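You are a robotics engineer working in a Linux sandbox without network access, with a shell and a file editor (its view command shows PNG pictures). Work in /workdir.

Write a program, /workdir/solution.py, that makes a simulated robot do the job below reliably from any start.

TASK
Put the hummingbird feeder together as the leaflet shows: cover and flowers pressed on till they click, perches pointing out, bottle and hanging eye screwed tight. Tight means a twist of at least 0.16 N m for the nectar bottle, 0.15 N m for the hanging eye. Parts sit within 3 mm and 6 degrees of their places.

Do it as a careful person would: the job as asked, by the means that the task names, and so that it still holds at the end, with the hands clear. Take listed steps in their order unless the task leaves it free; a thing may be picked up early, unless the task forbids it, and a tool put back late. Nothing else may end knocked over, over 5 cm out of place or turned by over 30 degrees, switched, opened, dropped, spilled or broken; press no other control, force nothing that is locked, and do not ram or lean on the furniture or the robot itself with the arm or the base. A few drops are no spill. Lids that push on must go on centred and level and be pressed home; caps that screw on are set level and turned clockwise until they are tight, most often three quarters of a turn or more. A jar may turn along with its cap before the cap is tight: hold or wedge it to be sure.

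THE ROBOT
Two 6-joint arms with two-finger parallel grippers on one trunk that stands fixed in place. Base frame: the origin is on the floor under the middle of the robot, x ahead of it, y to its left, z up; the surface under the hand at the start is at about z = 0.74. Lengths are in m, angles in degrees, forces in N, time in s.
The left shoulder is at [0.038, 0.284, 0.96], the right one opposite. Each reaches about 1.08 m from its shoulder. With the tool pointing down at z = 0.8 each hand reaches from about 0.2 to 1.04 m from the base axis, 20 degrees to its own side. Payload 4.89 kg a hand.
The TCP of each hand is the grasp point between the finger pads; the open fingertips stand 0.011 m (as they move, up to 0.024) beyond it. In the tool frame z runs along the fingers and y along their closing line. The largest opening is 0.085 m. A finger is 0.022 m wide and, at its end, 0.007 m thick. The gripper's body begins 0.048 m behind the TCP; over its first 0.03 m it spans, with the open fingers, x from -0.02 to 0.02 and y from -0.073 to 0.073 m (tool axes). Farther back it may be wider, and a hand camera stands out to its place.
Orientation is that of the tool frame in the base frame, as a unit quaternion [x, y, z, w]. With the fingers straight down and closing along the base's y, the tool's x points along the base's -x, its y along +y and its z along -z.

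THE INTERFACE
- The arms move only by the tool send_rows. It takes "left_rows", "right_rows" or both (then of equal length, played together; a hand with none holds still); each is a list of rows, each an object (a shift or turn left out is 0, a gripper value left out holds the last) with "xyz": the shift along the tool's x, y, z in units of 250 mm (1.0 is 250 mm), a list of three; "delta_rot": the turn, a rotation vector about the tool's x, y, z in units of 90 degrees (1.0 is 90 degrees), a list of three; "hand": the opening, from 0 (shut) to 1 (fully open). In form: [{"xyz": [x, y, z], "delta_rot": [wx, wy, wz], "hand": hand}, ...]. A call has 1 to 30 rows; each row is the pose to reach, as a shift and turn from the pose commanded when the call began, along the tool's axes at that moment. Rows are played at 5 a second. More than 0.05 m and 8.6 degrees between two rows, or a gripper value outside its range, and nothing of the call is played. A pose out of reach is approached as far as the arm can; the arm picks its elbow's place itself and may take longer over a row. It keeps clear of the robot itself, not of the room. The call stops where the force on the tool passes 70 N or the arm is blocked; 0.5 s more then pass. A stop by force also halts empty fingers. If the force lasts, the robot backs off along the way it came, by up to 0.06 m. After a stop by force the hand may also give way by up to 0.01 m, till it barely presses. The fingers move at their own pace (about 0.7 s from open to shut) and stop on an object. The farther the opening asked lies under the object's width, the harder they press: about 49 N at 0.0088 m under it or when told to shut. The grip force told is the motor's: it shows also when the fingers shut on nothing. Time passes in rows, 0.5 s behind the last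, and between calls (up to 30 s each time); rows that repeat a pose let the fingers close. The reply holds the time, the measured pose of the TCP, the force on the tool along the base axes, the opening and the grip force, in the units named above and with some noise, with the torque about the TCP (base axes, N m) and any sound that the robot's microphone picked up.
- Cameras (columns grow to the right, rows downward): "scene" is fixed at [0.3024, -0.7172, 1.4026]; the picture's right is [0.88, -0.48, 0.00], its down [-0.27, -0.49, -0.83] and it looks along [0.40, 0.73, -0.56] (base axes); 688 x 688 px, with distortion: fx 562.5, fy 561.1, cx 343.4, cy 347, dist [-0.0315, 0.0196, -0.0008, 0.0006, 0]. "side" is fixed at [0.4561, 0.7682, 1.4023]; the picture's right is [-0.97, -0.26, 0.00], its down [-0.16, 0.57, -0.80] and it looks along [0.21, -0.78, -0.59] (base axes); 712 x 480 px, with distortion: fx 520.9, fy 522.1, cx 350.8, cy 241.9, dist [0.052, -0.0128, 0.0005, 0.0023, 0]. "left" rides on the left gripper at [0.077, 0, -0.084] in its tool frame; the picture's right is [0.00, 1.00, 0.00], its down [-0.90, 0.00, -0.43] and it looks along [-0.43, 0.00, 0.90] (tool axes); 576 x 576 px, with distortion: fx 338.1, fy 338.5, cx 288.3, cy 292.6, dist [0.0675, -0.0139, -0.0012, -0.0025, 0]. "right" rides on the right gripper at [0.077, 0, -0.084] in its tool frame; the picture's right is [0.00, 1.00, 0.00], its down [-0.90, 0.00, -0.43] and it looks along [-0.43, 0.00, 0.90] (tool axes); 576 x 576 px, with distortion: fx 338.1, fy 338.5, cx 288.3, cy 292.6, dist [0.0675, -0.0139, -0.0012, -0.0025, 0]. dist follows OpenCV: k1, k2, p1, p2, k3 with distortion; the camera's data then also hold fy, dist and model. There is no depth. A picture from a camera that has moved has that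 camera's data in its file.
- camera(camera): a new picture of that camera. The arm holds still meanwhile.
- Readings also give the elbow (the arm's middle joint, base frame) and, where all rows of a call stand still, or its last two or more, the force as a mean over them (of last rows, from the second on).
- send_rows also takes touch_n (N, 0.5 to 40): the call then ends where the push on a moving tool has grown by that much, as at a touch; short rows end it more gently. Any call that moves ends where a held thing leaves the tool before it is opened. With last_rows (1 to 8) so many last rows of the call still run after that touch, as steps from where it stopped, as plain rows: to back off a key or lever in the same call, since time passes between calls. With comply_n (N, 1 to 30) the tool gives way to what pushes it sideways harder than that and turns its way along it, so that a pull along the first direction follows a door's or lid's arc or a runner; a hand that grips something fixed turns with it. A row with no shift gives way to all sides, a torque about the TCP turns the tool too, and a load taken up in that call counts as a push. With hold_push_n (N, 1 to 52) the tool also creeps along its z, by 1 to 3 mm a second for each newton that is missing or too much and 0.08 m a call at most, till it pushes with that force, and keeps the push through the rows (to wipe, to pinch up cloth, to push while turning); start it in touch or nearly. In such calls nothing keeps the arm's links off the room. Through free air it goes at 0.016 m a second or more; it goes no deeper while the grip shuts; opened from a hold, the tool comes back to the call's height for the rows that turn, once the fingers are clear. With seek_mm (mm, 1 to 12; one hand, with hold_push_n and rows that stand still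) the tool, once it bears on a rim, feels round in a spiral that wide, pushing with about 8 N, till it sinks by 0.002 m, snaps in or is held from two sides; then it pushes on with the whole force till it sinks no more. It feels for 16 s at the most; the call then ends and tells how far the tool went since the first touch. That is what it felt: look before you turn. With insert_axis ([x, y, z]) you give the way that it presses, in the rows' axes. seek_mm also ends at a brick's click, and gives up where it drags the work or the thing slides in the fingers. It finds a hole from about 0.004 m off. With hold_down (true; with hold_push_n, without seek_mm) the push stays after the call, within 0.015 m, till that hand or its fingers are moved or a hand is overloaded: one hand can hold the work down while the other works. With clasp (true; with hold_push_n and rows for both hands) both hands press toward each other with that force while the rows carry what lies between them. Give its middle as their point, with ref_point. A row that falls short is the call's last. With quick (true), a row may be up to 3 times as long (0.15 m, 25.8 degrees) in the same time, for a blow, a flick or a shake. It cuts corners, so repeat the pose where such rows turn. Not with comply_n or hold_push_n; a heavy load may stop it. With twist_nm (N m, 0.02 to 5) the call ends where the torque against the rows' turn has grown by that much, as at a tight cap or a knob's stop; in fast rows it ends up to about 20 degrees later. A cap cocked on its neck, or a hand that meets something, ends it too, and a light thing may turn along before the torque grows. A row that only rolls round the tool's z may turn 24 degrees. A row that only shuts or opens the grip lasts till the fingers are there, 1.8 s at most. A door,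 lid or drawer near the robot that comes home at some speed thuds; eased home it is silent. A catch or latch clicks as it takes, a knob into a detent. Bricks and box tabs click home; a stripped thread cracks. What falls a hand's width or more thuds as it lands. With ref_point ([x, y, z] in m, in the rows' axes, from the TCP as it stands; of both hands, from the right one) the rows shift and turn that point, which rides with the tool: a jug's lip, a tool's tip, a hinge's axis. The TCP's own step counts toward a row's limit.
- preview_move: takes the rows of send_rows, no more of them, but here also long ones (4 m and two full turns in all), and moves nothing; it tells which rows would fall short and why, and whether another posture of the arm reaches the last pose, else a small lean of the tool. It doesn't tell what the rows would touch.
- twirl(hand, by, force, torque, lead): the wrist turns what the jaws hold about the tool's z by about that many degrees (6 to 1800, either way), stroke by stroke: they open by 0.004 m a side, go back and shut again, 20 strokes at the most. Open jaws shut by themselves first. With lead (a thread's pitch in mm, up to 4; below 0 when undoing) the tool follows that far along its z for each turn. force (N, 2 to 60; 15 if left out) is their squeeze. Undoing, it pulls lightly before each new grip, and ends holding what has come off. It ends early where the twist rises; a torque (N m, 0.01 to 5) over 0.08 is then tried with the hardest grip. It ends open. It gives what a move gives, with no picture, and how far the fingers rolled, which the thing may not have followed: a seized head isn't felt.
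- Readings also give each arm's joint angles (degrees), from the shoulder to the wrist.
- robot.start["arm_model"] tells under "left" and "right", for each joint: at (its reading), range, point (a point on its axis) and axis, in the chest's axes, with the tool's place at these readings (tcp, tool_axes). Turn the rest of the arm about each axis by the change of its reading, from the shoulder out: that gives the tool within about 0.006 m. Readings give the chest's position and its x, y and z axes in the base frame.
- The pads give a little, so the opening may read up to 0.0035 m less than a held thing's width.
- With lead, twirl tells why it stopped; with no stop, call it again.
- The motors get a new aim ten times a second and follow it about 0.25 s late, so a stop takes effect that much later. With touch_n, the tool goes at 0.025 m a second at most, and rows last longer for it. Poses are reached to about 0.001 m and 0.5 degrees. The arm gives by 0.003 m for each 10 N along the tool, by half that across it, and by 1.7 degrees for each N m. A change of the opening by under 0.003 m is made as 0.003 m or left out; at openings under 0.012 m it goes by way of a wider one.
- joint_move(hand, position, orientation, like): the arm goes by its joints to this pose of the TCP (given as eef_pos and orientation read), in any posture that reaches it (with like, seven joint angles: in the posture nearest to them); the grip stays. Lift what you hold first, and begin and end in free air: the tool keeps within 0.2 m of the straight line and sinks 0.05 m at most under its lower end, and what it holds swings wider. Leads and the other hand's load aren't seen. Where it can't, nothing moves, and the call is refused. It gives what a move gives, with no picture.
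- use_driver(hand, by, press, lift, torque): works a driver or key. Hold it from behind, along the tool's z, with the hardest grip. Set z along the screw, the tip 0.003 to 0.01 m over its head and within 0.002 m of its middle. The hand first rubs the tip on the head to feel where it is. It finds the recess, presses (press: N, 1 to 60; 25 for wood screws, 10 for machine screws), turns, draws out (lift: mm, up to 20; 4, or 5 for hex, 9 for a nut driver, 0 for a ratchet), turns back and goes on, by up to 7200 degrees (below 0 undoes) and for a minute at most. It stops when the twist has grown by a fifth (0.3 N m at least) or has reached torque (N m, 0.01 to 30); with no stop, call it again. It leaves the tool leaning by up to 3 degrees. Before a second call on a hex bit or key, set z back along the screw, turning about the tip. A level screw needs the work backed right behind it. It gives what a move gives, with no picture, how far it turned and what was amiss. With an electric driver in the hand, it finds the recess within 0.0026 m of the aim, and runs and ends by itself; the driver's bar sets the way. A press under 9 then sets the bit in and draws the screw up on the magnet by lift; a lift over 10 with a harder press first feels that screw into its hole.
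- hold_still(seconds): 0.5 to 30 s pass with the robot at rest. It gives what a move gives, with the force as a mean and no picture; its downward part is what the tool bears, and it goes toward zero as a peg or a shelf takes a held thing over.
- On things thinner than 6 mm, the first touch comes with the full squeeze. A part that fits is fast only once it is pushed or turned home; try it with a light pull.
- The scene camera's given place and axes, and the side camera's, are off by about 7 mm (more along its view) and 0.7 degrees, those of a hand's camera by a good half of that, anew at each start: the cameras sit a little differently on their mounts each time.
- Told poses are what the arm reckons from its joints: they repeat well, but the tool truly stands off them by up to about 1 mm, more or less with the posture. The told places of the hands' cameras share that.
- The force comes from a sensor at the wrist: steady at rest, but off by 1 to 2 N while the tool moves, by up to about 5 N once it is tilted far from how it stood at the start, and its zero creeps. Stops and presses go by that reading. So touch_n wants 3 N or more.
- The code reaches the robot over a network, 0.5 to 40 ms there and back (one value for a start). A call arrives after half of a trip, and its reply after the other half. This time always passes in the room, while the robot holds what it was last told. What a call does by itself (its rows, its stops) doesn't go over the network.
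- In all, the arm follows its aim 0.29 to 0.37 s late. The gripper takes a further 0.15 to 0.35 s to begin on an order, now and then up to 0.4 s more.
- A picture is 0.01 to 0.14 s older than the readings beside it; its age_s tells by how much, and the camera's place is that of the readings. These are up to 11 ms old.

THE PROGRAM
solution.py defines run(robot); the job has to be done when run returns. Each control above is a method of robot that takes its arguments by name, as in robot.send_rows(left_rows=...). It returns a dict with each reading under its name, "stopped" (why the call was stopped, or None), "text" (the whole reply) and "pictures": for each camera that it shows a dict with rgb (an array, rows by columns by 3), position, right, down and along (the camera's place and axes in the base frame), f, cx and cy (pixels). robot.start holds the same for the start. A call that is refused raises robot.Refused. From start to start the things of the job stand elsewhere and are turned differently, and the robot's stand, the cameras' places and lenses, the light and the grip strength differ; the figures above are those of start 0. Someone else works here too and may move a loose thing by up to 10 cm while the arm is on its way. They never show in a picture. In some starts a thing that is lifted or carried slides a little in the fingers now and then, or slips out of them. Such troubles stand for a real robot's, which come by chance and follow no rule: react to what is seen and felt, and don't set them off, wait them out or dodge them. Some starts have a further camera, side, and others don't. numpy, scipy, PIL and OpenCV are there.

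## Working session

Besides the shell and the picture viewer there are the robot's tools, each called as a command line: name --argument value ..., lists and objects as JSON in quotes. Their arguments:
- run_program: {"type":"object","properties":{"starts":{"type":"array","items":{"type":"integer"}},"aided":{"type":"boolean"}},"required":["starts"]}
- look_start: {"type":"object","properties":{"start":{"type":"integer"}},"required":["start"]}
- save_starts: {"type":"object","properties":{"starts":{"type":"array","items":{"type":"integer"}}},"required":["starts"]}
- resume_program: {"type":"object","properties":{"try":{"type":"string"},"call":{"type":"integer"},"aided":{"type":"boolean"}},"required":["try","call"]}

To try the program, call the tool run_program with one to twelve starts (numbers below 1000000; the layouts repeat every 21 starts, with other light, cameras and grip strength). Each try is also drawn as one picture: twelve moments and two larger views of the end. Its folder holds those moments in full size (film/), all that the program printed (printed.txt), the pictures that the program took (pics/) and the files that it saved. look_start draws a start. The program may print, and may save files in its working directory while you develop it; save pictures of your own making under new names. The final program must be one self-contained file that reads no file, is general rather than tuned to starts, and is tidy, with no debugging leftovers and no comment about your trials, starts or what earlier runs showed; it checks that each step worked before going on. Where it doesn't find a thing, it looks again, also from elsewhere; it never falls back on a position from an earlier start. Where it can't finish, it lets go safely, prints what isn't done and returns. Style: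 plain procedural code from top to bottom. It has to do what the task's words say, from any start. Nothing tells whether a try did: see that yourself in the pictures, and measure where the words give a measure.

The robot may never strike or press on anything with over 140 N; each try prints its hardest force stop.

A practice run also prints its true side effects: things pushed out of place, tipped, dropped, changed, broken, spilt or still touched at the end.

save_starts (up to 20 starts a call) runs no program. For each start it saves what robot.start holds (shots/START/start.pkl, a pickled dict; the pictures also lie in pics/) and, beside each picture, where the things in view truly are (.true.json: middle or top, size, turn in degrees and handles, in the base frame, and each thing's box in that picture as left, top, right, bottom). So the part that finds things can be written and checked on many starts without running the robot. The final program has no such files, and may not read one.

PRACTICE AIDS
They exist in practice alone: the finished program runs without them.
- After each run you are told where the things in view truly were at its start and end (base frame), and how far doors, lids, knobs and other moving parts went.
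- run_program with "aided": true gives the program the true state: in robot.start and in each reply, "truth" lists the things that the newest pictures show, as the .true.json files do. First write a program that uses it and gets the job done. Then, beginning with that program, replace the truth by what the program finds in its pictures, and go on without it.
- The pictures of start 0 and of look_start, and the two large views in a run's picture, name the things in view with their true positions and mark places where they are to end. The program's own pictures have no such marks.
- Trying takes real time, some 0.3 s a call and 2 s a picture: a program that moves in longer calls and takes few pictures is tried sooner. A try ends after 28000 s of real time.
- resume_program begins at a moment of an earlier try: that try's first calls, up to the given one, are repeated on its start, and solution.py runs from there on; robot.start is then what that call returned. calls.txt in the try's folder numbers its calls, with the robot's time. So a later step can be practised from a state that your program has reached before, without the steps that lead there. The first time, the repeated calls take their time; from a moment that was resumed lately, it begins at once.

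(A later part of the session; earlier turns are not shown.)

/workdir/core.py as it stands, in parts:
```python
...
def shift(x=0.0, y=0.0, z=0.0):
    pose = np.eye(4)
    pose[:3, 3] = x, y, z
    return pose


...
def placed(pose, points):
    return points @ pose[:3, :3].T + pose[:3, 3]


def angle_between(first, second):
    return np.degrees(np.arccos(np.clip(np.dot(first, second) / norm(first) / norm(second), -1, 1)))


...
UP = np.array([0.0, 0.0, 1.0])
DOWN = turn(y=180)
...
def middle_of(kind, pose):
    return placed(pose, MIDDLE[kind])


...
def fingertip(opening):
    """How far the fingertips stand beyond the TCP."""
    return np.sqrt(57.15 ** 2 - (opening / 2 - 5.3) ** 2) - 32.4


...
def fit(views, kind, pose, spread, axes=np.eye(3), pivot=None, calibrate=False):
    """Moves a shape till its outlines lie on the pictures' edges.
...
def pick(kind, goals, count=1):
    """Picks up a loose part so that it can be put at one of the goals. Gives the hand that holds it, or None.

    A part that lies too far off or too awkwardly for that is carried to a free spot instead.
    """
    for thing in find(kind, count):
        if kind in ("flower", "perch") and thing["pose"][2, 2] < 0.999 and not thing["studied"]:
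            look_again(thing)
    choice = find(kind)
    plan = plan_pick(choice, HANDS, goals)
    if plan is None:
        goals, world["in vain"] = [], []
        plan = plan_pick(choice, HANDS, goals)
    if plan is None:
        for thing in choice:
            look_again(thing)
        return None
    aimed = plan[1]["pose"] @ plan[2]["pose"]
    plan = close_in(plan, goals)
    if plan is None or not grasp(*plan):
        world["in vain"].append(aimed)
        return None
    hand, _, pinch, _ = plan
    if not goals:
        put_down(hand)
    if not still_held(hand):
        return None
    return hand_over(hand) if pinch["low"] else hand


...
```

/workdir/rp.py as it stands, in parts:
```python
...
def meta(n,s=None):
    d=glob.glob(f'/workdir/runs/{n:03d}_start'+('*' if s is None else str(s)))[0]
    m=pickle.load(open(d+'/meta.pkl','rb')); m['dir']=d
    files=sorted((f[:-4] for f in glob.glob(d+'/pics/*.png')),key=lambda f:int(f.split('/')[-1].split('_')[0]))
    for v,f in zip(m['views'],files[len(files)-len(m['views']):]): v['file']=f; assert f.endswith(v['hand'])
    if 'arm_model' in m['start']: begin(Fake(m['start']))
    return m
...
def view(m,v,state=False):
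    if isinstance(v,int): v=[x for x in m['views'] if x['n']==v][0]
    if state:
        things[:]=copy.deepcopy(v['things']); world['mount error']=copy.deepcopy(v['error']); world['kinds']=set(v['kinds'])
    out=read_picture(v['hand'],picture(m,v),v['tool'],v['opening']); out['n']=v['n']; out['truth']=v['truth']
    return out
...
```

```bash
cd /workdir && for d in runs/03[1-9]_start17; do echo "--- $d"; cut -c1-170 $d/printed.txt | head -32; done 2>/dev/null | head -230; tail -c 700 x6.py
```

```text
--- runs/035_start17
Traceback (most recent call last):
  File "solution.py", line 1495, in run
    tp("start")
    ~~^^^^^^^^^
  File "solution.py", line 1491, in tp
    print(tag, round(r["clock"]), [(t["centre"], t["tilt"], t["yaw"]) for t in b], [(t["yaw"], t["tilt"], t["centre"][2]) for t in ps], flush=True)
                     ~^^^^^^^^^
KeyError: 'clock'
--- runs/036_start17
start 486 [([0.613, -0.028, 0.773], 0, -69.0)] [(111.0, 6, 0.772), (-159.0, 6, 0.772), (-69.0, 6, 0.772), (21.0, 6, 0.772)]
== press -1 yaw 21.0
[ 0.5  -0.01] [ 0.28901036 -0.12186051 -0.60378218]
pressed 495 [([0.614, -0.027, 0.773], 0, -69.0)] [(111.0, 6, 0.772), (-159.0, 6, 0.772), (-69.0, 6, 0.772), (21.0, 0, 0.773)]
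[ 0.   -0.01]
dragged 496 [([0.614, -0.027, 0.773], 0, -69.0)] [(111.0, 6, 0.772), (-159.0, 6, 0.772), (-69.0, 6, 0.772), (21.0, 1, 0.773)]
let go 499 [([0.614, -0.027, 0.773], 0, -69.0)] [(111.0, 6, 0.772), (-159.0, 6, 0.772), (-69.0, 6, 0.772), (21.0, 6, 0.772)]
3 s 503 [([0.614, -0.027, 0.773], 0, -69.0)] [(111.0, 6, 0.772), (-159.0, 6, 0.772), (-69.0, 6, 0.772), (21.0, 6, 0.772)]
23 s 523 [([0.614, -0.027, 0.773], 0, -69.0)] [(111.0, 6, 0.772), (-159.0, 6, 0.772), (-69.0, 6, 0.772), (21.0, 6, 0.772)]
== press 1 yaw 111.0
[-0.3  -0.01] [ 0.70948685 -0.24814386  0.09595786]
pressed 534 [([0.613, -0.026, 0.773], 0, -69.0)] [(111.0, 4, 0.772), (-159.0, 6, 0.772), (-69.0, 6, 0.772), (21.0, 6, 0.772)]
[-0.2  -0.01]
dragged 536 [([0.613, -0.026, 0.773], 0, -69.0)] [(111.0, 6, 0.771), (-159.0, 6, 0.772), (-69.0, 6, 0.772), (21.0, 6, 0.772)]
let go 539 [([0.613, -0.026, 0.773], 0, -69.0)] [(111.0, 6, 0.772), (-159.0, 6, 0.772), (-69.0, 6, 0.772), (21.0, 6, 0.772)]
3 s 542 [([0.613, -0.026, 0.773], 0, -69.0)] [(111.0, 6, 0.772), (-159.0, 6, 0.772), (-69.0, 6, 0.772), (21.0, 6, 0.772)]
23 s 563 [([0.613, -0.026, 0.773], 0, -69.0)] [(111.0, 6, 0.772), (-159.0, 6, 0.772), (-69.0, 6, 0.772), (21.0, 6, 0.772)]
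== pinch -1 yaw -159.0
12.0
pinched 574 [([0.613, -0.026, 0.773], 0, -69.0)] [(111.0, 6, 0.772), (-159.0, 3, 0.774), (-69.0, 6, 0.772), (21.0, 6, 0.772)]
[3.3 0. ]
dragged 576 [([0.615, -0.025, 0.773], 0, -69.0)] [(111.0, 6, 0.772), (-159.0, 3, 0.774), (-69.0, 6, 0.772), (21.0, 6, 0.772)]
let go 577 [([0.618, -0.024, 0.773], 0, -69.0)] [(111.0, 6, 0.772), (-159.0, 6, 0.772), (-69.0, 6, 0.772), (21.0, 6, 0.772)]
3 s 580 [([0.618, -0.024, 0.773], 0, -69.0)] [(111.0, 6, 0.772), (-159.0, 6, 0.772), (-69.0, 6, 0.772), (21.0, 6, 0.772)]
23 s 601 [([0.618, -0.024, 0.773], 0, -69.0)] [(111.0, 6, 0.772), (-159.0, 6, 0.772), (-69.0, 6, 0.772), (21.0, 6, 0.772)]
== pinch 1 yaw -69.0
12.0
pinched 611 [([0.618, -0.024, 0.773], 0, -69.0)] [(111.0, 6, 0.772), (-159.0, 6, 0.772), (-69.0, 3, 0.774), (21.0, 6, 0.772)]
[ 2.4  -0.02]
dragged 612 [([0.618, -0.026, 0.773], 0, -69.0)] [(111.0, 6, 0.772), (-159.0, 6, 0.772), (-69.0, 3, 0.774), (21.0, 6, 0.772)]
let go 614 [([0.618, -0.026, 0.773], 0, -69.0)] [(111.0, 6, 0.772), (-159.0, 6, 0.772), (-69.0, 6, 0.772), (21.0, 6, 0.772)]
3 s 618 [([0.618, -0.026, 0.773], 0, -69.0)] [(111.0, 6, 0.772), (-159.0, 6, 0.772), (-69.0, 6, 0.772), (21.0, 6, 0.772)]
--- runs/037_start17
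37.6
-1.27 0.15 [1] [8, 6, 5, 7]
-1.11 0.18 [1] [7, 6, 5, 7]
-1.11 0.18 [1] [7, 6, 5, 7]
-1.01 -0.3 [1] [7, 7, 5, 6]
-0.86 0.15 [1] [7, 6, 5, 7]
-0.63 -0.13 [1] [7, 6, 6, 6]
-0.61 0.12 [1] [7, 6, 6, 7]
-0.57 -0.45 [1] [7, 7, 6, 6]
-0.57 -0.04 [1] [7, 6, 6, 6]
-0.57 -0.04 [1] [7, 6, 6, 6]
-0.54 -0.2 [1] [7, 6, 6, 6]
-0.54 -0.2 [1] [7, 6, 6, 6]
-0.51 0.06 [1] [7, 6, 6, 6]
-0.38 -0.16 [0] [7, 6, 6, 6]
-0.32 -0.07 [0] [7, 6, 6, 6]
-0.19 0.13 [0] [6, 6, 6, 6]
-0.03 0.16 [0] [6, 6, 6, 7]
0.0 0.0 [0] [6, 6, 6, 6]
0.07 -0.32 [0] [6, 7, 6, 6]
0.07 -0.32 [0] [6, 7, 6, 6]
0.13 0.19 [0] [6, 6, 6, 7]
0.22 0.13 [0] [6, 6, 6, 6]
0.25 -0.03 [0] [6, 6, 7, 6]
0.28 0.23 [0] [6, 6, 6, 7]
0.35 -0.09 [0] [6, 6, 7, 6]
0.41 0.42 [1] [6, 6, 7, 7]
0.51 -0.06 [0] [6, 6, 7, 6]
0.51 -0.06 [0] [6, 6, 7, 6]
0.67 -0.03 [1] [6, 6, 7, 6]
0.67 -0.03 [1] [6, 6, 7, 6]
0.67 -0.03 [1] [6, 6, 7, 6]
--- runs/038_start17
== (-1, 0) yaw 21.0
[ 2.9  -0.02] 12.0
seated 498 [([0.61, -0.028, 0.773], 0)] [(6, 0.772), (6, 0.772), (6, 0.772), (1, 0.773)] 
let go 500 [([0.61, -0.028, 0.773], 0)] [(6, 0.772), (6, 0.772), (6, 0.772), (6, 0.772)] 
10 s 510 [([0.61, -0.028, 0.773], 0)] [(6, 0.772), (6, 0.772), (6, 0.772), (6, 0.772)] 
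== (-1, 1) yaw 111.0
[3.3 0. ] 12.0
seated 526 [([0.61, -0.032, 0.773], 0)] [(0, 0.773), (6, 0.772), (6, 0.772), (6, 0.772)] 
let go 527 [([0.61, -0.032, 0.773], 0)] [(6, 0.772), (6, 0.772), (6, 0.772), (6, 0.772)] 
10 s 538 [([0.61, -0.032, 0.773], 0)] [(6, 0.772), (6, 0.772), (6, 0.772), (6, 0.772)] 
== (1, 0) yaw -158.0
[2.6  0.01] 12.0
seated 553 [([0.608, -0.032, 0.773], 0)] [(6, 0.772), (1, 0.773), (6, 0.772), (6, 0.772)] 
let go 554 [([0.608, -0.032, 0.773], 0)] [(6, 0.772), (6, 0.772), (6, 0.772), (6, 0.772)] 
10 s 565 [([0.608, -0.032, 0.773], 0)] [(6, 0.772), (6, 0.772), (6, 0.772), (6, 0.772)] 
== (-1, -1) yaw -68.0
[ 1.2  -0.02] 12.0
seated 581 [([0.606, -0.03, 0.773], 0)] [(6, 0.772), (6, 0.772), (1, 0.773), (6, 0.772)] 
let go 582 [([0.606, -0.03, 0.773], 0)] [(6, 0.772), (6, 0.772), (6, 0.772), (6, 0.772)] 
10 s 593 [([0.606, -0.03, 0.773], 0)] [(6, 0.772), (6, 0.772), (6, 0.772), (6, 0.772)] 
--- runs/039_start17
out [ 3.60984322e-01 -9.32571884e-01 -1.91779768e-06]
[ 0.20705027 -0.53490028 -0.81915314] [ 0.29570233 -0.76391885  0.57357487] True
left [22.   -0.05] [ 0.10512323  0.38532267 -6.48748309]
True
8 [6.1  0.02] [ 0.3  0.1 -1.1]
  pressed 512 {('perch', 11): (6, 0.772), ('perch', -16): (6, 0.772), ('perch', -7): (0, 0.773), ('perch', 2): (6, 0.772), ('cover', -7): (0, 0.773)} 
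16 [14.9   0.05] [ 0.8  0.  -1.3]
  pressed 515 {('perch', 11): (6, 0.773), ('perch', -16): (6, 0.772), ('perch', -7): (1, 0.772), ('perch', 2): (6, 0.772), ('cover', -7): (0, 0.773)} 
25 [23.2   0.08] [ 0.8 -0.1 -1.4]
  pressed 519 {('perch', 11): (6, 0.773), ('perch', -16): (6, 0.772), ('perch', -7): (1, 0.772), ('perch', 2): (6, 0.772), ('cover', -7): (1, 0.774)} 
35 [33.5  0.1] [ 1.5  0.  -1.6]
  pressed 522 {('perch', 11): (5, 0.774), ('perch', -16): (6, 0.772), ('perch', -7): (1, 0.772), ('perch', 2): (6, 0.772), ('cover', -7): (1, 0.774)} 
45 [43.    0.18] [ 2.7  0.6 -1.7]
  pressed 526 {('perch', 11): (5, 0.774), ('perch', -16): (6, 0.773), ('perch', -7): (1, 0.772), ('perch', 2): (6, 0.772), ('cover', -7): (1, 0.774)} 
55 [54.6   0.22] [ 3.2  0.5 -1.9]
  pressed 529 {('perch', 11): (5, 0.775), ('perch', -16): (6, 0.773), ('perch', -7): (2, 0.772), ('perch', 2): (6, 0.773), ('cover', -7): (2, 0.774)} 
62 [60.3   0.22] [ 3.8  0.9 -2.1]
  pressed 533 {('perch', 11): (5, 0.776), ('perch', -16): (6, 0.773), ('perch', -7): (2, 0.772), ('perch', 2): (7, 0.773), ('cover', -7): (2, 0.775)} 
let go 539 {('perch', 11): (6, 0.772), ('perch', -16): (6, 0.772), ('perch', -7): (6, 0.772), ('perch', 2): (6, 0.772), ('cover', -7): (0, 0.773)} 
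both off 542 {('perch', 11): (6, 0.772), ('perch', -16): (6, 0.772), ('perch', -7): (6, 0.772), ('perch', 2): (6, 0.772), ('cover', -7): (0, 0.773)} 
old_still(seconds=wait)
    print(f"k{k} {twist} {back} {radial} {dz} {load.round(2).tolist()} | {a} | {b} | {state()}", flush=True)
def setup(robot):
    w, th = start("030_start17", 350)
    world.update(w); things[:] = th; world["robot"] = robot; world["reply"] = robot.hold_still(seconds=0.5); world["clicked"] = False
    for t in loose("eye"): forget(t)
    base = foundation()
    follow(base, look_at("left", base["pose"][:3, 3] + 30 * UP, 280, 0, (0, 0)))
def run(robot):
    setup(robot)
    for twist, back, radial, dz in ((-7, 0, 0, 0), (7, 0, 0, 0), (-9, 0, 0, -0.7), (-7, 2, 0, -0.4), (-7, 0, -1, -0.4)):
        for k in range(4):
            trial("left", k, twist, back, radial, dz)
```

```bash
cd /workdir && ls -d runs/0[34]*start17; for d in runs/04[0-3]_start17; do echo "--- $d"; cut -c1-150 $d/printed.txt | head -34; done 2>/dev/null | head -120
```

```text
runs/030_start17
runs/035_start17
runs/036_start17
runs/037_start17
runs/038_start17
runs/039_start17
runs/041_start17
runs/042_start17
runs/043_start17
--- runs/041_start17
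== 5 yaw 21.0
level 495 -69.0 [(0, 6, 772), (0, 6, 772), (0, 6, 772), (0, 1, 773)]
[ 0.9  -0.02] 12.0
twisted 497 -69.0 [(0, 6, 772), (0, 6, 772), (0, 6, 772), (5, 0, 773)]
let go 498 -69.0 [(0, 6, 772), (0, 6, 772), (0, 6, 772), (0, 6, 772)]
10 s 509 -69.0 [(0, 6, 772), (0, 6, 772), (0, 6, 772), (0, 6, 772)]
== -7 yaw 111.0
level 521 -69.0 [(0, 0, 773), (0, 6, 772), (0, 6, 772), (0, 6, 772)]
[-0.1   0.04] 12.0
twisted 523 -70.0 [(-6, 0, 773), (0, 6, 772), (0, 6, 772), (0, 6, 772)]
let go 524 -70.0 [(-4, 2, 772), (0, 6, 772), (0, 6, 772), (0, 6, 772)]
10 s 535 -70.0 [(-4, 2, 772), (0, 6, 772), (0, 6, 772), (0, 6, 772)]
== 9 yaw -160.0
level 548 -70.0 [(0, 6, 772), (0, 2, 773), (0, 6, 772), (0, 6, 772)]
[ 0.   -0.03] 12.0
twisted 550 -66.0 [(0, 6, 772), (5, 1, 773), (0, 6, 772), (0, 6, 772)]
let go 551 -66.0 [(0, 6, 772), (0, 6, 772), (0, 6, 772), (0, 6, 772)]
10 s 562 -66.0 [(0, 6, 772), (0, 6, 772), (0, 6, 772), (0, 6, 772)]
== -12 yaw -66.0
level 574 -66.0 [(0, 6, 772), (0, 6, 772), (0, 1, 774), (0, 6, 772)]
[-1.1   0.03] 12.0
twisted 576 -73.0 [(0, 6, 772), (0, 6, 772), (-5, 0, 774), (0, 6, 772)]
let go 577 -73.0 [(0, 6, 772), (0, 6, 772), (0, 6, 772), (0, 6, 772)]
10 s 587 -73.0 [(0, 6, 772), (0, 6, 772), (0, 6, 772), (0, 6, 772)]
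later 619 -73.0 [(0, 6, 772), (0, 6, 772), (0, 6, 772), (0, 6, 772)]
later 650 -73.0 [(0, 6, 772), (0, 6, 772), (0, 6, 772), (0, 6, 772)]
later 680 -73.0 [(0, 6, 772), (0, 6, 772), (0, 6, 772), (0, 6, 772)]
--- runs/042_start17
k0 tw-7 back0 rad0 dz0 load[11.3, 0.41] | -2/2 0/8 0/8 0/5 | 0/6 0/6 0/6 0/6 | 0/6 0/6 0/6 0/6
k1 tw-7 back0 rad0 dz0 load[8.1, 0.3] | 0/5 -3/2 -1/8 0/8 | 0/6 0/6 0/6 0/6 | 0/6 0/6 0/6 0/6
k2 tw-7 back0 rad0 dz0 load[7.8, 0.34] | 0/8 0/6 -3/1 0/8 | 0/6 0/6 0/6 0/6 | 0/6 0/6 0/6 0/6
k3 tw-7 back0 rad0 dz0 load[8.1, 0.34] | -1/8 0/9 0/6 -2/2 | 0/6 0/6 0/6 0/6 | 0/6 0/6 0/6 0/6
k0 tw7 back0 rad0 dz0 load[10.1, -0.36] | 2/2 0/6 0/9 1/8 | 0/6 0/6 0/6 0/6 | 0/6 0/6 0/6 0/6
k1 tw7 back0 rad0 dz0 load[8.4, -0.37] | 0/8 4/2 0/5 0/8 | 0/6 0/6 0/6 0/6 | 0/6 0/6 0/6 0/6
k2 tw7 back0 rad0 dz0 load[6.8, -0.36] | 0/8 0/7 2/3 0/6 | 0/6 0/6 0/6 0/6 | 0/6 0/6 0/6 0/6
k3 tw7 back0 rad0 dz0 load[8.1, -0.36] | 0/6 0/9 0/8 2/2 | 0/6 0/6 0/6 0/6 | 0/6 0/6 0/6 0/6
k0 tw-9 back0 rad0 dz-0.7 load[10.3, 0.42] | -4/1 0/8 0/8 0/6 | 0/6 0/6 0/6 0/6 | 0/6 0/6 0/6 0/6
k1 tw-9 back0 rad0 dz-0.7 load[8.8, 0.35] | 0/5 -3/2 -1/8 0/8 | 0/6 0/6 0/6 0/6 | 0/6 0/6 0/6 0/6
k2 tw-9 back0 rad0 dz-0.7 load[8.1, 0.35] | 1/8 1/5 -3/1 0/8 | 0/6 0/6 0/6 0/6 | 0/6 0/6 0/6 0/6
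k3 tw-9 back0 rad0 dz-0.7 load[8.5, 0.4] | 0/7 0/8 0/6 -2/2 | 0/6 0/6 0/6 0/6 | 0/6 0/6 0/6 0/6
k0 tw9 back0 rad0 dz-0.7 load[10.2, -0.44] | 5/2 0/5 0/9 0/8 | 0/6 0/6 0/6 0/6 | 0/6 0/6 0/6 0/6
k1 tw9 back0 rad0 dz-0.7 load[5.7, -0.3] | 0/7 3/1 0/6 0/8 | 0/6 0/6 0/6 0/6 | 0/6 0/6 0/6 0/6
k2 tw9 back0 rad0 dz-0.7 load[7.5, -0.32] | 0/8 1/8 4/1 0/5 | 0/6 0/6 0/6 0/6 | 0/6 0/6 0/6 0/6
k3 tw9 back0 rad0 dz-0.7 load[10.8, -0.37] | 0/6 0/9 0/8 2/2 | 0/6 0/6 0/6 0/6 | 0/6 0/6 0/6 0/6
k0 tw-7 back2 rad0 dz-0.4 load[12.9, 0.42] | -4/2 0/9 1/10 1/6 | 0/7 0/6 0/6 0/6 | 0/7 0/6 0/6 0/6
k1 tw-7 back2 rad0 dz-0.4 load[12.1, 0.41] | 0/6 -3/1 0/8 0/10 | 0/6 0/6 0/6 0/6 | 0/6 0/6 0/6 0/6
k2 tw-7 back2 rad0 dz-0.4 load[12.8, 0.43] | 0/9 0/6 -2/1 0/8 | 0/6 0/6 0/6 0/6 | 0/6 0/6 0/6 0/6
k3 tw-7 back2 rad0 dz-0.4 load[0.0, 0.01] | 0/6 0/6 0/6 0/6 | 0/6 0/6 0/6 0/6 | 0/6 0/6 0/6 0/6
k0 tw-7 back0 rad-1 dz-0.4 load[10.6, 0.4] | -1/3 0/8 0/9 0/6 | 0/6 0/6 0/6 0/6 | 0/6 0/6 0/6 0/6
k1 tw-7 back0 rad-1 dz-0.4 load[7.0, 0.27] | 0/6 -2/2 0/7 0/8 | 0/6 0/6 0/6 0/6 | 0/6 0/6 0/6 0/6
k2 tw-7 back0 rad-1 dz-0.4 load[7.4, 0.29] | 0/8 0/6 -3/1 -1/7 | 0/6 0/6 0/6 0/6 | 0/6 0/6 0/6 0/6
k3 tw-7 back0 rad-1 dz-0.4 load[8.9, 0.37] | 0/7 0/8 0/6 -2/2 | 0/6 0/6 0/6 0/6 | 0/6 0/6 0/6 0/6
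k0 tw-7 back0 rad1 dz-0.4 load[10.0, 0.36] | -2/2 0/8 0/9 0/6 | 0/6 0/6 0/6 0/6 | 0/6 0/6 0/6 0/6
k1 tw-7 back0 rad1 dz-0.4 load[8.8, 0.23] | 0/6 -3/2 -1/8 0/9 | 0/6 0/6 1/6 0/6 | 0/6 0/6 1/6 0/6
k2 tw-7 back0 rad1 dz-0.4 load[9.6, 0.3] | 0/8 0/6 -3/1 0/8 | 0/6 0/6 0/6 0/6 | 0/6 0/6 0/6 0/6
k3 tw-7 back0 rad1 dz-0.4 load[9.6, 0.39] | 0/7 0/8 0/6 -2/2 | 0/6 0/6 0/6 0/6 | 0/6 0/6 0/6 0/6
--- runs/043_start17
k0 -7 0 0 0 [2.5, 0.05] | -5/1 0/6 0/6 0/6 | 0/6 0/6 0/6 0/6 | 0/6 0/6 0/6 0/6
k1 -7 0 0 0 [0.0, 0.05] | 0/6 -6/0 0/6 0/6 | 0/6 -5/1 0/6 0/6 | 0/6 -5/1 0/6 0/6
k2 -7 0 0 0 [-0.6, 0.06] | 0/6 0/6 -4/1 0/6 | 0/6 0/6 0/6 0/6 | 0/6 0/6 0/6 0/6
k3 -7 0 0 0 [-0.5, 0.04] | 0/6 0/6 0/6 -5/1 | 0/6 0/6 0/6 0/6 | 0/6 0/6 0/6 0/6
k0 7 0 0 0 [0.3, -0.05] | 3/4 0/6 0/6 0/6 | 0/6 0/6 0/6 0/6 | 0/6 0/6 0/6 0/6
k1 7 0 0 0 [-0.5, -0.06] | 0/6 5/1 0/6 0/6 | 0/6 0/6 0/6 0/6 | 0/6 0/6 0/6 0/6
k2 7 0 0 0 [-0.2, -0.04] | 0/6 0/6 6/0 0/6 | 0/6 0/6 0/6 0/6 | 0/6 0/6 0/6 0/6
k3 7 0 0 0 [-0.3, -0.04] | 0/6 0/6 0/6 6/1 | 0/6 0/6 0/6 0/6 | 0/6 0/6 0/6 0/6
k0 -9 0 0 -0.7 [0.3, 0.07] | -6/0 0/6 0/6 0/6 | 0/6 0/6 0/6 0/6 | 0/6 0/6 0/6 0/6
k1 -9 0 0 -0.7 [-0.2, 0.04] | 0/6 -6/0 0/6 0/6 | 0/6 0/6 0/6 0/6 | 0/6 0/6 0/6 0/6
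k2 -9 0 0 -0.7 [-0.4, 0.03] | 0/6 0/6 -6/0 0/6 | 0/6 0/6 0/6 0/6 | 0/6 0/6 0/6 0/6
k3 -9 0 0 -0.7 [0.3, 0.03] | 0/6 0/6 0/6 -6/0 | 0/6 0/6 0/6 0/6 | 0/6 0/6 0/6 0/6
k0 -7 2 0 -0.4 [-0.4, 0.07] | -3/3 0/6 0/6 0/6 | 0/6 0/6 0/6 0/6 | 0/6 0/6 0/6 0/6
k1 -7 2 0 -0.4 [2.9, 0.08] | 0/6 -5/1 0/6 0/6 | 0/6 0/6 0/6 0/6 | 0/6 0/6 0/6 0/6
k2 -7 2 0 -0.4 [-0.9, 0.09] | 0/6 0/6 -5/2 0/6 | 0/6 0/6 0/6 0/6 | 0/6 0/6 0/6 0/6
k3 -7 2 0 -0.4 [6.1, 0.28] | 0/8 1/8 1/5 -4/0 | 0/6 0/6 0/6 0/6 | 0/6 0/6 0/6 0/6
k0 -7 0 -1 -0.4 [3.3, 0.07] | -4/3 0/6 0/6 0/6 | 0/6 0/6 0/6 0/6 | 0/6 0/6 0/6 0/6
k1 -7 0 -1 -0.4 [0.8, -0.01] | 0/6 -6/0 0/6 0/6 | 0/6 0/6 0/6 0/6 | 0/6 0/6 0/6 0/6
k2 -7 0 -1 -0.4 [-0.5, 0.07] | 0/6 0/6 -5/0 0/6 | 0/6 0/6 -4/1 0/6 | 0/6 0/6 -4/1 0/6
k3 -7 0 -1 -0.4 [6.1, 0.22] | -1/8 0/7 0/5 -5/0 | 0/6 0/6 0/6 0/6 | 0/6 0/6 0/6 0/6
```

```bash
cd /workdir && sed -n 245,305p runs/055_start120/calls.txt | cut -c1-220; cat runs/055_start120/printed.txt; python r1.py
```

```text
245 464.0 s send_rows
246 468.3 s send_rows
247 471.3 s send_rows
248 472.3 s send_rows
249 472.3 s camera
250 472.4 s camera
251 473.5 s send_rows
252 476.3 s send_rows
253 478.5 s send_rows
254 479.9 s send_rows
255 481.5 s send_rows
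256 481.5 s camera
257 485.6 s send_rows
258 488.4 s send_rows
259 488.4 s camera
260 490.4 s send_rows
261 492.8 s send_rows
262 494.0 s send_rows
263 495.9 s send_rows
264 495.9 s camera
265 497.8 s send_rows
266 500.4 s send_rows
267 501.6 s send_rows
268 503.2 s send_rows
269 503.2 s camera
270 505.0 s send_rows
271 507.4 s send_rows
272 508.6 s send_rows
273 510.3 s send_rows
274 510.3 s camera
275 512.2 s send_rows
276 515.0 s send_rows
277 516.2 s send_rows
278 517.9 s send_rows
279 517.9 s camera
280 519.8 s send_rows
281 522.4 s send_rows
282 523.6 s send_rows
283 525.2 s send_rows
284 525.2 s camera
285 527.0 s send_rows
286 530.0 s send_rows
287 531.2 s send_rows
288 532.9 s send_rows
289 532.9 s camera
290 535.4 s send_rows
291 535.4 s camera
292 539.1 s send_rows
293 539.1 s camera
294 543.0 s send_rows
295 543.0 s camera
296 563.2 s send_rows
297 564.6 s send_rows
298 566.0 s send_rows
299 567.4 s send_rows
300 572.0 s send_rows
301 577.0 s send_rows
302 577.0 s camera
303 580.7 s send_rows
304 580.8 s camera
305 584.5 s send_rows
Stopped: no bottle is to be seen.
Not mounted: bottle, moat, eye.
nominal [ 1.2  2.2 90.9] [   0.3   -1.7 -100. ]
295_left [ 0.2 -2.2 92.5] [  0.5   4.3 -99.9] (np.float64(0.6126718110796534), np.float64(0.6964146540400403))
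     0 [ 0.2 -2.2 92.5] [  0.5   4.3 -99.9] [0.61, 0.7]
     4 [ 1.8 -0.8 92.9] [ -1.1   3.  -99.9] [0.58, 0.7]
     8 [ 7.9  3.1 94.3] [ -7.2  -0.2 -99.7] [0.48, 0.7]
     12 [  1.9   2.4 100.3] [  -0.4   -0.6 -100. ] [0.49, 0.74]
298_left [-0.  -3.2 94.1] [  0.7   3.8 -99.9] (np.float64(0.6882218401751), np.float64(0.694122840377818))
     0 [-0.9  0.3 94.8] [   0.9    0.7 -100. ] [0.7, 0.7]
     4 [-0.9  0.3 94.9] [   0.8    0.7 -100. ] [0.7, 0.7]
     8 [-0.9  0.3 94.9] [   0.8    0.7 -100. ] [0.7, 0.7]
     12 [-0.9  0.3 94.9] [   0.8    0.7 -100. ] [0.7, 0.7]
304_left [-0.1 -3.  94.1] [  0.8   3.6 -99.9] (np.float64(0.6889205672120381), np.float64(0.6942985942975943))
     0 [-0.9  0.3 94.8] [   0.9    0.7 -100. ] [0.7, 0.7]
     4 [-0.9  0.3 94.9] [   0.9    0.7 -100. ] [0.71, 0.7]
     8 [-0.9  0.3 94.9] [   0.8    0.7 -100. ] [0.71, 0.7]
     12 [-0.9  0.2 94.9] [   0.8    0.7 -100. ] [0.71, 0.7]
309_left [-0.1 -2.7 94.2] [  0.7   3.3 -99.9] (np.float64(0.7017075705341262), np.float64(0.6939816286766891))
     0 [-0.9  0.3 94.8] [   0.9    0.7 -100. ] [0.72, 0.7]
     4 [-0.9  0.2 94.9] [   0.9    0.7 -100. ] [0.72, 0.7]
     8 [-1.   0.2 94.9] [   0.9    0.7 -100. ] [0.72, 0.7]
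     12 [-1.   0.2 94.9] [   0.9    0.7 -100. ] [0.72, 0.7]
325_left [-0.  -2.5 94.2] [  0.7   3.1 -99.9] (np.float64(0.6990947969365136), np.float64(0.6961534738344434))
     0 [-0.9  0.3 94.8] [   0.9    0.6 -100. ] [0.7, 0.7]
     4 [-1.   0.3 94.9] [   0.9    0.6 -100. ] [0.7, 0.7]
     8 [-1.   0.3 94.9] [   0.9    0.6 -100. ] [0.7, 0.7]
     12 [-1.   0.3 94.9] [   0.9    0.7 -100. ] [0.7, 0.7]
```

```bash
cd /workdir && cat r2.py; cat rp.py; cat lg.sh; cat x7.py; cat ed.py q.py | head -40
```

```text
from rp import *
np.set_printoptions(precision=1,suppress=True,linewidth=200)
for d in sorted(glob.glob('runs/0[345][06]_start*')):
    try: m=meta(int(d[5:8]),int(d.split('start')[1]))
    except Exception as e: continue
    out=[]
    for kind,name in (('bottle','nectar bottle'),('eye','hanging eye')):
        vs=[v for v in m['views'] if 'insert' in v['stack'] and any(t['kind']==kind and 'grip' in t for t in v['things'])]
        if not vs: continue
        v=vs[0]; t=[t for t in v['things'] if t['kind']==kind and 'grip' in t][0]
        tr=[x for x in v['truth'] if x['name']==name]
        if not tr: continue
        c=placed(inv(v['tool']),np.array(tr[0]['centre'])*1000)
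        out.append(f"{kind} n{len(vs)} true mid {c[:2]} tilt {tr[0]['tilt']} est mid {middle_of(kind,t['grip'])[:2]} foot {t['grip'][:2,3]}")
    print(d[5:],' | '.join(out))
# replay helpers
import glob,json,pickle,copy,numpy as np
from PIL import Image
from tr import *
def meta(n,s=None):
    d=glob.glob(f'/workdir/runs/{n:03d}_start'+('*' if s is None else str(s)))[0]
    m=pickle.load(open(d+'/meta.pkl','rb')); m['dir']=d
    files=sorted((f[:-4] for f in glob.glob(d+'/pics/*.png')),key=lambda f:int(f.split('/')[-1].split('_')[0]))
    for v,f in zip(m['views'],files[len(files)-len(m['views']):]): v['file']=f; assert f.endswith(v['hand'])
    if 'arm_model' in m['start']: begin(Fake(m['start']))
    return m
def picture(m,v):
    f=v['file']
    p=json.load(open(f+'.json')); p['rgb']=np.array(Image.open(f+'.png').convert('RGB'))
    return p
def view(m,v,state=False):
    if isinstance(v,int): v=[x for x in m['views'] if x['n']==v][0]
    if state:
        things[:]=copy.deepcopy(v['things']); world['mount error']=copy.deepcopy(v['error']); world['kinds']=set(v['kinds'])
    out=read_picture(v['hand'],picture(m,v),v['tool'],v['opening']); out['n']=v['n']; out['truth']=v['truth']
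    return out
def draw(v,ths=None,crop=None,zoom=1):
    im=np.clip(v['rgb'],0,255).astype(np.uint8)
    x0,y0,x1,y1=crop or (0,0,im.shape[1],im.shape[0])
    im=cv2.resize(im[y0:y1,x0:x1],None,fx=zoom,fy=zoom,interpolation=cv2.INTER_CUBIC)
    for t in (things if ths is None else ths):
        if placed(inv(camera_of(v)),t['pose'][:3,3])[2]<40: continue
        for c,pieces in SHAPES[t['kind']].items():
            m=paint([(p-(x0,y0)+.5)*zoom-.5 for p in outlines(v,pieces,t['pose'])],im.shape[:2]).astype(np.uint8)
            cv2.drawContours(im,cv2.findContours(m,cv2.RETR_EXTERNAL,cv2.CHAIN_APPROX_NONE)[0],-1,(0,0,255),1)
    cv2.putText(im,str(v.get('n','')),(4,16),0,.5,(255,0,255),1)
    return im
def sheet(ims,name,cols=4,size=None):
    if size: ims=[cv2.resize(i,(size,size),interpolation=cv2.INTER_AREA) for i in ims]
    h=max(i.shape[0] for i in ims);w=max(i.shape[1] for i in ims)
    out=np.zeros((h*((len(ims)+cols-1)//cols),w*min(cols,len(ims)),3),np.uint8)
    for k,i in enumerate(ims): out[k//cols*h:k//cols*h+i.shape[0],k%cols*w:k%cols*w+i.shape[1]]=i
    Image.fromarray(out).save('/workdir/v/'+name+'.png')
def residual_image(v,kind,pose,size=520,gate=4):
    col=COLOUR[kind]
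    px=project(v,placed(pose,np.vstack(SHAPES[kind][col])))
    lo,hi=px.min(0)-10,px.max(0)+10; c=(lo+hi)/2; r=(hi-lo).max()/2; z=size/(2*r)
    M=np.array([[z,0,size/2-z*c[0]],[0,z,size/2-z*c[1]]])
    im=cv2.warpAffine(np.clip(v['rgb']*1.2,0,255).astype(np.uint8),M,(size,size),flags=cv2.INTER_CUBIC)
    for colour in SHAPES[kind].keys()&v['edges'].keys():
        g,a,p=outline_gaps(v,colour,SHAPES[kind][colour],pose,gate)
        q=project(v,p)@M[:,:2].T+M[:,2]
        for gi,ai,qi in zip(g,a,q):
            cv2.line(im,tuple(qi.round().astype(int)),tuple((qi+ai*gi*15).round().astype(int)),(0,0,255) if gi>0 else (0,255,255),1)
    cv2.putText(im,str(v.get('n','')),(4,16),0,.5,(255,0,255),1)
    return im
def mask_image(v):
    mk=np.full(v['rgb'].shape,200,np.uint8)
    for c,rgb in (('red',(255,0,0)),('pink',(255,130,255)),('wood',(160,90,0)),('yellow',(255,255,0)),('green',(0,255,0))): mk[v['masks'][c]]=rgb
    mk[v['hidden']]//=2
    return mk
def show(n,calls,masks=False,size=440,cols=4,s=None):
    m=meta(n,s); ims=[]
    for c in calls:
        c=min((v['n'] for v in m['views']),key=lambda k:abs(k-c))
        v=view(m,c,True); ims.append(draw(v))
        if masks: ims.append(mask_image(v))
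    sheet(ims,'a',cols,size)
#!/bin/bash
# lg.sh run start [from-call] [to-call]: the trace, shortened
f=/workdir/runs/$(printf %03d $1)_start$2/trace.txt; [ -f $f ] || f=$(dirname $f)/printed.txt
awk -v a=${3:-0} -v b=${4:-99999} '{ if (match($0,/^\[[0-9]+/)) n=substr($0,2,RLENGTH-1)+0; if (n>=a && n<=b) print }' $f | grep -v -e '^        <' -e '/pick -> [lr]' -e '/survey' -e '/look_round' -e '/put_down' -e '\] *pick ' -e '\] *insert ' -e '\] *press_home ' -e '\] *inspect' -e '/inspect' -e '\] *calibrate' | sed -E 's/ z\[-?0\.0[0-9]?, -?0\.0[0-9]?, 1\.0\]//g; s/ #1 / /; s/ tilt0//; s/ yaw-?[0-9.]+//; s/ +/ /g; s/\[ /[/g; s/ \]/]/g; s/np\.float64//g' | cut -c1-170

import pickle
def state():
    r = world["robot"].camera(camera="scene")
    print([(t["name"][-6:], t["centre"], t["tilt"], t["yaw"]) for t in r["truth"] if t["name"] in ("nectar basin", "feeder cover")], flush=True)
plain_press = press
def press(hand, tool, opening):
    out = plain_press(hand, tool, opening)
    print(hand, tool[:3, 3].round(), tool[:3, 2].round(2), out, world["clicked"], world["reply"]["clock"]); state()
    return out
def run(robot):
    m = pickle.load(open("/workdir/runs/040_start45/meta.pkl", "rb"))
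    world.update(m["states"][330][0]); things[:] = m["views"][-1]["things"]; world["robot"] = robot; world["reply"] = robot.start; world["popped"] = True
    press_again()
    print(world["popped"])
    for hand in HANDS: park(hand)
def sub(p,a,b):
    s=open(p).read(); assert s.count(a)>=1,(p,a); open(p,'w').write(s.replace(a,b))
def swap(p,a,b,new):
    s=open(p).read(); i=s.index(a); j=s.index(b,i+1) if b else len(s); open(p,'w').write(s[:i]+new+s[j:])
A,B,C,D,E=['/workdir/src/'+n+'.py' for n in ('a_shapes','b_arm','c_see','d_plan','e_do')]
from ed import *
sub(C, '''    return COLOUR[thing["kind"]] == COLOUR[kind] and norm(middle_of(thing["kind"], thing["pose"]) - middle_of(kind, pose)) < 16
''', '''    distance = norm(middle_of(thing["kind"], thing["pose"]) - middle_of(kind, pose))
    return COLOUR[thing["kind"]] == COLOUR[kind] and distance < 16
''')
sub(C, '''        taken = grown(paint(silhouettes(view, others, colour), view["hidden"].shape), 3)[tuple(points.T[::-1].astype(int))]
''', '''        theirs = grown(paint(silhouettes(view, others, colour), view["hidden"].shape), 3)
        taken = theirs[tuple(points.T[::-1].astype(int))]
''')
sub(C, '''    others = [thing for thing in things if norm((thing["pose"][:3, 3] - middle)[:2]) < 220 and not same_place(thing, kind, pose)]
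''', '''    others = [thing for thing in things
              if norm((thing["pose"][:3, 3] - middle)[:2]) < 220 and not same_place(thing, kind, pose)]
''')
sub(C, "Brings the list of things up to date: follows those that moved a little, drops those that are gone, adds new ones.",
       "Updates the list of things: follows those that moved a little, drops those that are gone, adds new ones.")
sub(C, '''        blobs = [(view, blob) for view in views
                 for blob in cv2.connectedComponentsWithStats(unexplained(view, colour).astype(np.uint8))[2][1:] if blob[4] > 60]
        for view, blob in sorted(blobs, key=lambda pair: norm(pair[1][:2] + pair[1][2:4] / 2 - pair[0]["centre"] * (1, 0.75))):
''', '''        blobs = [(view, blob) for view in views
                 for blob in cv2.connectedComponentsWithStats(unexplained(view, colour).astype(np.uint8))[2][1:]
                 if blob[4] > 60]
        blobs.sort(key=lambda pair: norm(pair[1][:2] + pair[1][2:4] / 2 - pair[0]["centre"] * (1, 0.75)))
        for view, blob in blobs:
''')
sub(D, '''    for _ in range(4):
        thing = min(loose("basin") + loose("cover") or find("basin"),
                    key=lambda thing: norm(thing["pose"][:2, 3] - (500, 100 * SIDE[hand])) - 100 * (thing["kind"] == "basin"))
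''', '''    near = (500, 100 * SIDE[hand])
    shots = ((-135, 170, (0, -0.3)), (-90, 310, (-0.1, -0.4)), (-45, 170, (0.25, -0.3)),
             (45, 170, (0, -0.3)), (90, 310, (0.1, -0.4)), (135, 170, (-0.25, -0.3)))
    for _ in range(4):
        thing = min(loose("basin") + loose("cover") or find("basin"),
                    key=lambda thing: norm(thing["pose"][:2, 3] - near) - 100 * (thing["kind"] == "basin"))
''')
swap(D, "        views = [view for yaw, distance, spot in ((-135", "        forget(thing)\n        before", '''        views = [view for yaw, distance, spot in shots for view in look_at(hand, point, distance, yaw, spot)]
```

```bash
cd /workdir && for f in runs/0[2-5]*/trace.txt; do awk -v f=$(dirname $f | cut -c6-) '/=== MOUNT/{k=$4} /\] *lower /{ if (k=="bottle"||k=="eye") {n=split($0,a,"-> "); split(a[2],b," "); s[k]=s[k] " " b[1]} } END{ if (s["bottle"]!="") print f, "B:" s["bottle"], "| E:" s["eye"]}' $f; done
```

```text
027_start0 B: 6.83 | E: 10.70 4.29
027_start4 B: 4.98 | E: 5.42 4.33
027_start6 B: 6.80 | E:
027_start7 B: -0.11 7.09 | E: 9.39 4.39
028_start0 B: 6.61 | E: 10.32 6.25
028_start1 B: 6.17 | E: 9.31 7.63 7.52 7.42 6.21
028_start3 B: 6.53 | E: 11.66 4.63
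028_start9 B: 5.74 | E: 8.24 4.61
029_start10 B: 6.54 | E: -0.23 11.17 4.22
029_start13 B: 6.07 | E: 8.90 4.40
029_start15 B: 6.26 | E: 8.97 4.42
029_start2 B: 5.92 | E: 6.58 4.07
029_start4 B: 5.56 | E: 5.54 4.52
029_start5 B: 5.37 | E: 9.17 8.01 7.21 7.62 9.21 8.90 4.71
029_start6 B: 7.56 | E: 8.50 4.50
029_start7 B: 0.84 14.91 14.87 16.51 6.68 | E: 7.80 4.31
029_start8 B: 6.13 | E: 6.80 4.30
030_start11 B: 7.34 | E: 9.58 7.29 4.69
030_start12 B: 6.37 | E: 7.16 4.59
030_start14 B: 5.98 | E: 7.29 4.69
030_start16 B: 6.77 | E: 7.32 7.19 7.28 4.18
030_start17 B: 5.55 | E: -0.06 7.59 4.59
030_start18 B: 14.37 14.91 16.42 7.04 | E: 10.92 4.72
030_start19 B: 6.22 | E: 0.12 5.55 4.76
030_start20 B: 5.36 | E: 8.20 4.07
030_start25 B: 6.63 | E: 13.90 7.40 4.95
030_start28 B: -0.28 6.73 | E: 6.78 3.92
030_start31 B: 6.20 | E:
030_start34 B: 6.45 | E: 7.81 4.57
040_start39 B: 6.75 | E: 9.37 4.50
040_start41 B: 6.23 | E: 10.11 7.11 4.41
040_start42 B: 7.35 | E: 8.49 4.60
040_start43 B: 4.87 | E: 5.08 4.63
040_start44 B: 7.10 | E: 8.07 4.70
040_start45 B: 6.21 | E: 9.28 4.68
040_start48 B: 5.70 | E: 6.55 4.53
040_start50 B: 6.48 | E: 5.09 4.72
040_start51 B: 7.20 | E: 10.75 4.33
040_start52 B: 6.79 | E: 0.09 8.63 4.19
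040_start54 B: 6.67 | E: 7.52 4.00
056_start120 B: 5.57 | E: 4.97 4.50
```

```bash
cd /workdir && cat tr.py | head -20; cat > r3.py <<'E'
from rp import *
np.set_printoptions(precision=1,suppress=True,linewidth=200)
def measure(v,grip,slack=0.05,slide=4.0):
    tool=v['tool']
    sideways = np.cross(tool[:3, 1], UP) / norm(np.cross(tool[:3, 1], UP))
    axes = np.c_[sideways, tool[:3, 1], np.cross(sideways, tool[:3, 1])]
    pivot = placed(tool, (fingertip(55.2) - 6) * UP)
    spread = (slack, 0.3 + slack, slide, 0.1 + slack, 1.5, 1 + slack)
    return inv(tool)@fit([v],'bottle',tool@grip,spread,axes,pivot)
for d in sorted(glob.glob('runs/029_start*')+glob.glob('runs/0[345][06]_start*')):
    try: m=meta(int(d[5:8]),int(d.split('start')[1]))
    except Exception as e: continue
    vs=[v for v in m['views'] if 'insert' in v['stack'] and any(t['kind']=='bottle' and 'grip' in t for t in v['things'])]
    if not vs: continue
    v=view(m,vs[0],True); t=[t for t in things if t['kind']=='bottle' and 'grip' in t][0]
    tr=[x for x in v['truth'] if x['name']=='nectar bottle'][0]
    c=placed(inv(v['tool']),np.array(tr['centre'])*1000)
    g=t['grip']; a=measure(v,g); b=measure(v,g,1); b2=measure(v,b,1)
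    n=shift(0,0,g[2,3])@DOWN; e=measure(v,n,1)
    ho=any('hand_over' in x['stack'] for x in m['views'] if vs[0]['n']-12<x['n']<vs[0]['n'])
    def f(p): return f"{p[:2,3]} m{(middle_of('bottle',p)-c)[:2]} t{angle_between((v['tool']@p)[:3,2],UP):.1f}"
    print(d[5:].replace('_start',' '),'HO' if ho else '  ',len(vs),'tilt',tr['tilt'],'|',f(a),'|',f(b),'|',f(e))
E
python r3.py 2>&1 | sed 's/\[ */[/g; s/  */ /g'
```

```text
# helpers for offline tests: truth -> things
import json,pickle,numpy as np
import core
from core import *
NAMES={'nectar basin':'basin','feeder cover':'cover','feeding flower':'flower','perch':'perch','nectar bottle':'bottle','ant moat':'moat','hanging eye':'eye','flower holder':'flower holder','bottle holder':'bottle holder'}
def truth_list(s):
    seen={}
    for c in ('scene','side','left','right'):
        try: d=json.load(open(f'/workdir/shots/{s}/pics/000_{c}.true.json'))
        except FileNotFoundError: continue
        for t in d['things']: seen[(t['name'],tuple(t['centre']))]=t
    return list(seen.values())
def to_thing(t):
    k=NAMES.get(t['name'])
    if k is None: return None
    c=np.array(t['centre'])*1000
    if k=='bottle': pose=turn(z=t['yaw'])@turn(y=90)
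    elif k=='eye': pose=turn(z=t['yaw']-90)@turn(y=98)@turn(z=90)
    elif k=='flower' and t['tilt']>5: pose=turn(z=t['yaw'])@turn(y=t['tilt'])
    else: pose=turn(z=t['yaw'])
029 10 HO 1 tilt 0 | [1.9 5.8] m[0.3 -0.1] t0.3 | [2.1 5.5] m[0.5 -0.2] t0.1 | [1.8 5. ] m[0.2 -0.4] t0.2
029 13 HO 1 tilt 0 | [1.1 -0.5] m[0.5 0.8] t0.2 | [1.5 -0.6] m[0.9 0.8] t0.2 | [1.3 -0.6] m[0.7 0.8] t0.3
029 15 HO 1 tilt 1 | [0.4 -0.6] m[0.7 0.2] t0.6 | [0. -1.7] m[0.4 -0.3] t1.0 | [-0.2 -1.6] m[0.2 -0.2] t1.0
029 2 HO 1 tilt 1 | [0.2 -1.6] m[1.4 -0.8] t0.4 | [0.1 -1.6] m[1.3 -0.8] t0.3 | [-0.1 -1.4] m[1.1 -0.7] t0.4
029 4 HO 1 tilt 0 | [3.7 -2.1] m[-0.3 0.2] t0.7 | [5.9 -2.3] m[1.3 0.1] t0.3 | [4.6 -2. ] m[0.4 0.2] t0.5
029 5 HO 1 tilt 0 | [2.7 -1.2] m[-0.7 0.5] t0.4 | [3.9 -1.7] m[0.2 0.2] t0.4 | [3.2 -1.5] m[-0.3 0.3] t0.4
029 6 HO 1 tilt 0 | [2.3 1.1] m[0.9 1.8] t0.2 | [2.1 0.9] m[0.7 1.8] t0.2 | [1.9 0.9] m[0.6 1.7] t0.2
029 7 HO 4 tilt 1 | [2. -1.4] m[0.7 -1.1] t0.5 | [1.2 -0.7] m[-0. -0.8] t0.8 | [1.2 -0.6] m[0. -0.8] t0.8
029 8 HO 1 tilt 1 | [1.3 0.9] m[0.6 0.6] t0.4 | [1.6 0.4] m[0.9 0.4] t0.5 | [1.2 0.5] m[0.5 0.4] t0.6
030 11 HO 1 tilt 0 | [2.5 -5.5] m[1. 0.9] t0.3 | [2. -5.8] m[0.6 0.7] t0.4 | [1.6 -5.4] m[0.2 1. ] t0.2
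030 12 HO 1 tilt 0 | [-0.8 0.9] m[0.4 0.8] t0.4 | [-0.5 0.3] m[0.6 0.5] t0.4 | [-0.4 0.3] m[0.7 0.5] t0.4
030 14 HO 1 tilt 0 | [4.5 -1.4] m[0.5 0. ] t0.3 | [4.9 -1.6] m[0.8 -0. ] t0.2 | [4.3 -1.5] m[0.3 0. ] t0.3
030 16 HO 1 tilt 1 | [0.9 0.3] m[0. -0.3] t0.1 | [0.8 0.2] m[-0.1 -0.3] t0.2 | [0.7 0.2] m[-0.1 -0.3] t0.2
030 17 HO 1 tilt 1 | [3.4 3.4] m[0.8 1.2] t0.4 | [4.2 3.5] m[1.5 1.2] t0.3 | [3.5 3.1] m[0.9 1.1] t0.5
030 18 HO 4 tilt 1 | [0.7 -1.3] m[0.3 -0.2] t0.2 | [0.4 -1.9] m[-0. -0.4] t0.2 | [0.6 -1.8] m[0.2 -0.4] t0.2
030 19 HO 1 tilt 0 | [1.1 7.8] m[0.3 0.7] t0.4 | [2.4 8.3] m[1.5 0.9] t0.6 | [1.9 7.8] m[1.1 0.7] t0.4
030 20 HO 1 tilt 1 | [1. 0.] m[0.4 -0.1] t0.5 | [2.9 -0.6] m[2. -0.4] t0.6 | [2.7 -0.6] m[1.8 -0.4] t0.6
030 25 HO 1 tilt 0 | [3.9 6.3] m[-0.3 -0.1] t0.4 | [4. 6.6] m[-0.2 0.1] t0.3 | [3.2 6. ] m[-0.8 -0.2] t0.6
030 28 HO 1 tilt 1 | [-2.3 0.9] m[1. -0.3] t0.5 | [-2.4 1.1] m[0.9 -0.3] t0.5 | [-2.3 1. ] m[0.9 -0.3] t0.4
030 31 HO 1 tilt 1 | [0.1 4.6] m[1.9 0. ] t0.3 | [0.2 4.4] m[2. -0.] t0.3 | [-0. 4.] m[1.7 -0.2] t0.5
030 34 HO 1 tilt 0 | [0.9 1.2] m[0.5 0.5] t0.4 | [1.1 1. ] m[0.6 0.4] t0.4 | [1.1 0.9] m[0.7 0.4] t0.5
040 39 HO 1 tilt 1 | [1.8 0.4] m[0.8 0.4] t0.9 | [1.5 0.1] m[0.6 0.3] t0.8 | [1.4 0.1] m[0.5 0.3] t0.8
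040 41 HO 1 tilt 0 | [7.2 -0.1] m[0.1 -0.2] t0.3 | [7.6 -0.4] m[0.5 -0.4] t0.4 | [6.5 -0.3] m[-0.3 -0.3] t0.2
040 42 HO 1 tilt 0 | [1. 2.2] m[0.8 -0.3] t0.2 | [0.5 2. ] m[0.4 -0.4] t0.3 | [0.4 1.8] m[0.4 -0.4] t0.4
040 43 HO 1 tilt 0 | [1.7 -0.6] m[-0.7 -0.1] t0.6 | [3.3 -0.8] m[0.5 -0.2] t0.2 | [2.7 -0.7] m[0.1 -0.2] t0.4
040 44 HO 1 tilt 0 | [1.9 -1.4] m[-0. -0.8] t0.2 | [3.2 -1.7] m[1.1 -1. ] t0.3 | [2.9 -1.6] m[0.8 -0.9] t0.3
040 45 HO 1 tilt 1 | [2.6 0.4] m[0.9 -0. ] t0.4 | [2.2 -0. ] m[0.5 -0.2] t0.5 | [1.8 -0.1] m[0.2 -0.3] t0.5
040 48 HO 1 tilt 0 | [1.1 -0.8] m[0.4 -0.3] t0.1 | [1.7 -0.7] m[0.9 -0.2] t0.1 | [1.5 -0.7] m[0.7 -0.2] t0.0
040 50 HO 1 tilt 1 | [3.1 0.7] m[1.7 -0.6] t0.3 | [3.3 0.6] m[1.9 -0.6] t0.3 | [2.8 0.6] m[1.6 -0.6] t0.3
040 51 HO 1 tilt 0 | [1.4 0.5] m[0.9 0.3] t0.0 | [0.9 0.9] m[0.5 0.5] t0.3 | [0.7 0.9] m[0.3 0.5] t0.3
040 52 HO 1 tilt 1 | [1.7 5.7] m[0.9 -0.3] t0.3 | [2.2 6.2] m[1.2 -0.1] t0.4 | [1.7 5.6] m[0.9 -0.4] t0.3
040 54 HO 1 tilt 0 | [1.4 4.9] m[1.2 -1.4] t0.2 | [1.1 4.9] m[0.9 -1.4] t0.3 | [0.7 4.5] m[0.6 -1.6] t0.1
056 120 HO 1 tilt 0 | [0.9 1.7] m[0.3 -1.2] t0.3 | [1.6 1.5] m[0.9 -1.3] t0.3 | [1.2 1.3] m[0.5 -1.4] t0.3
```

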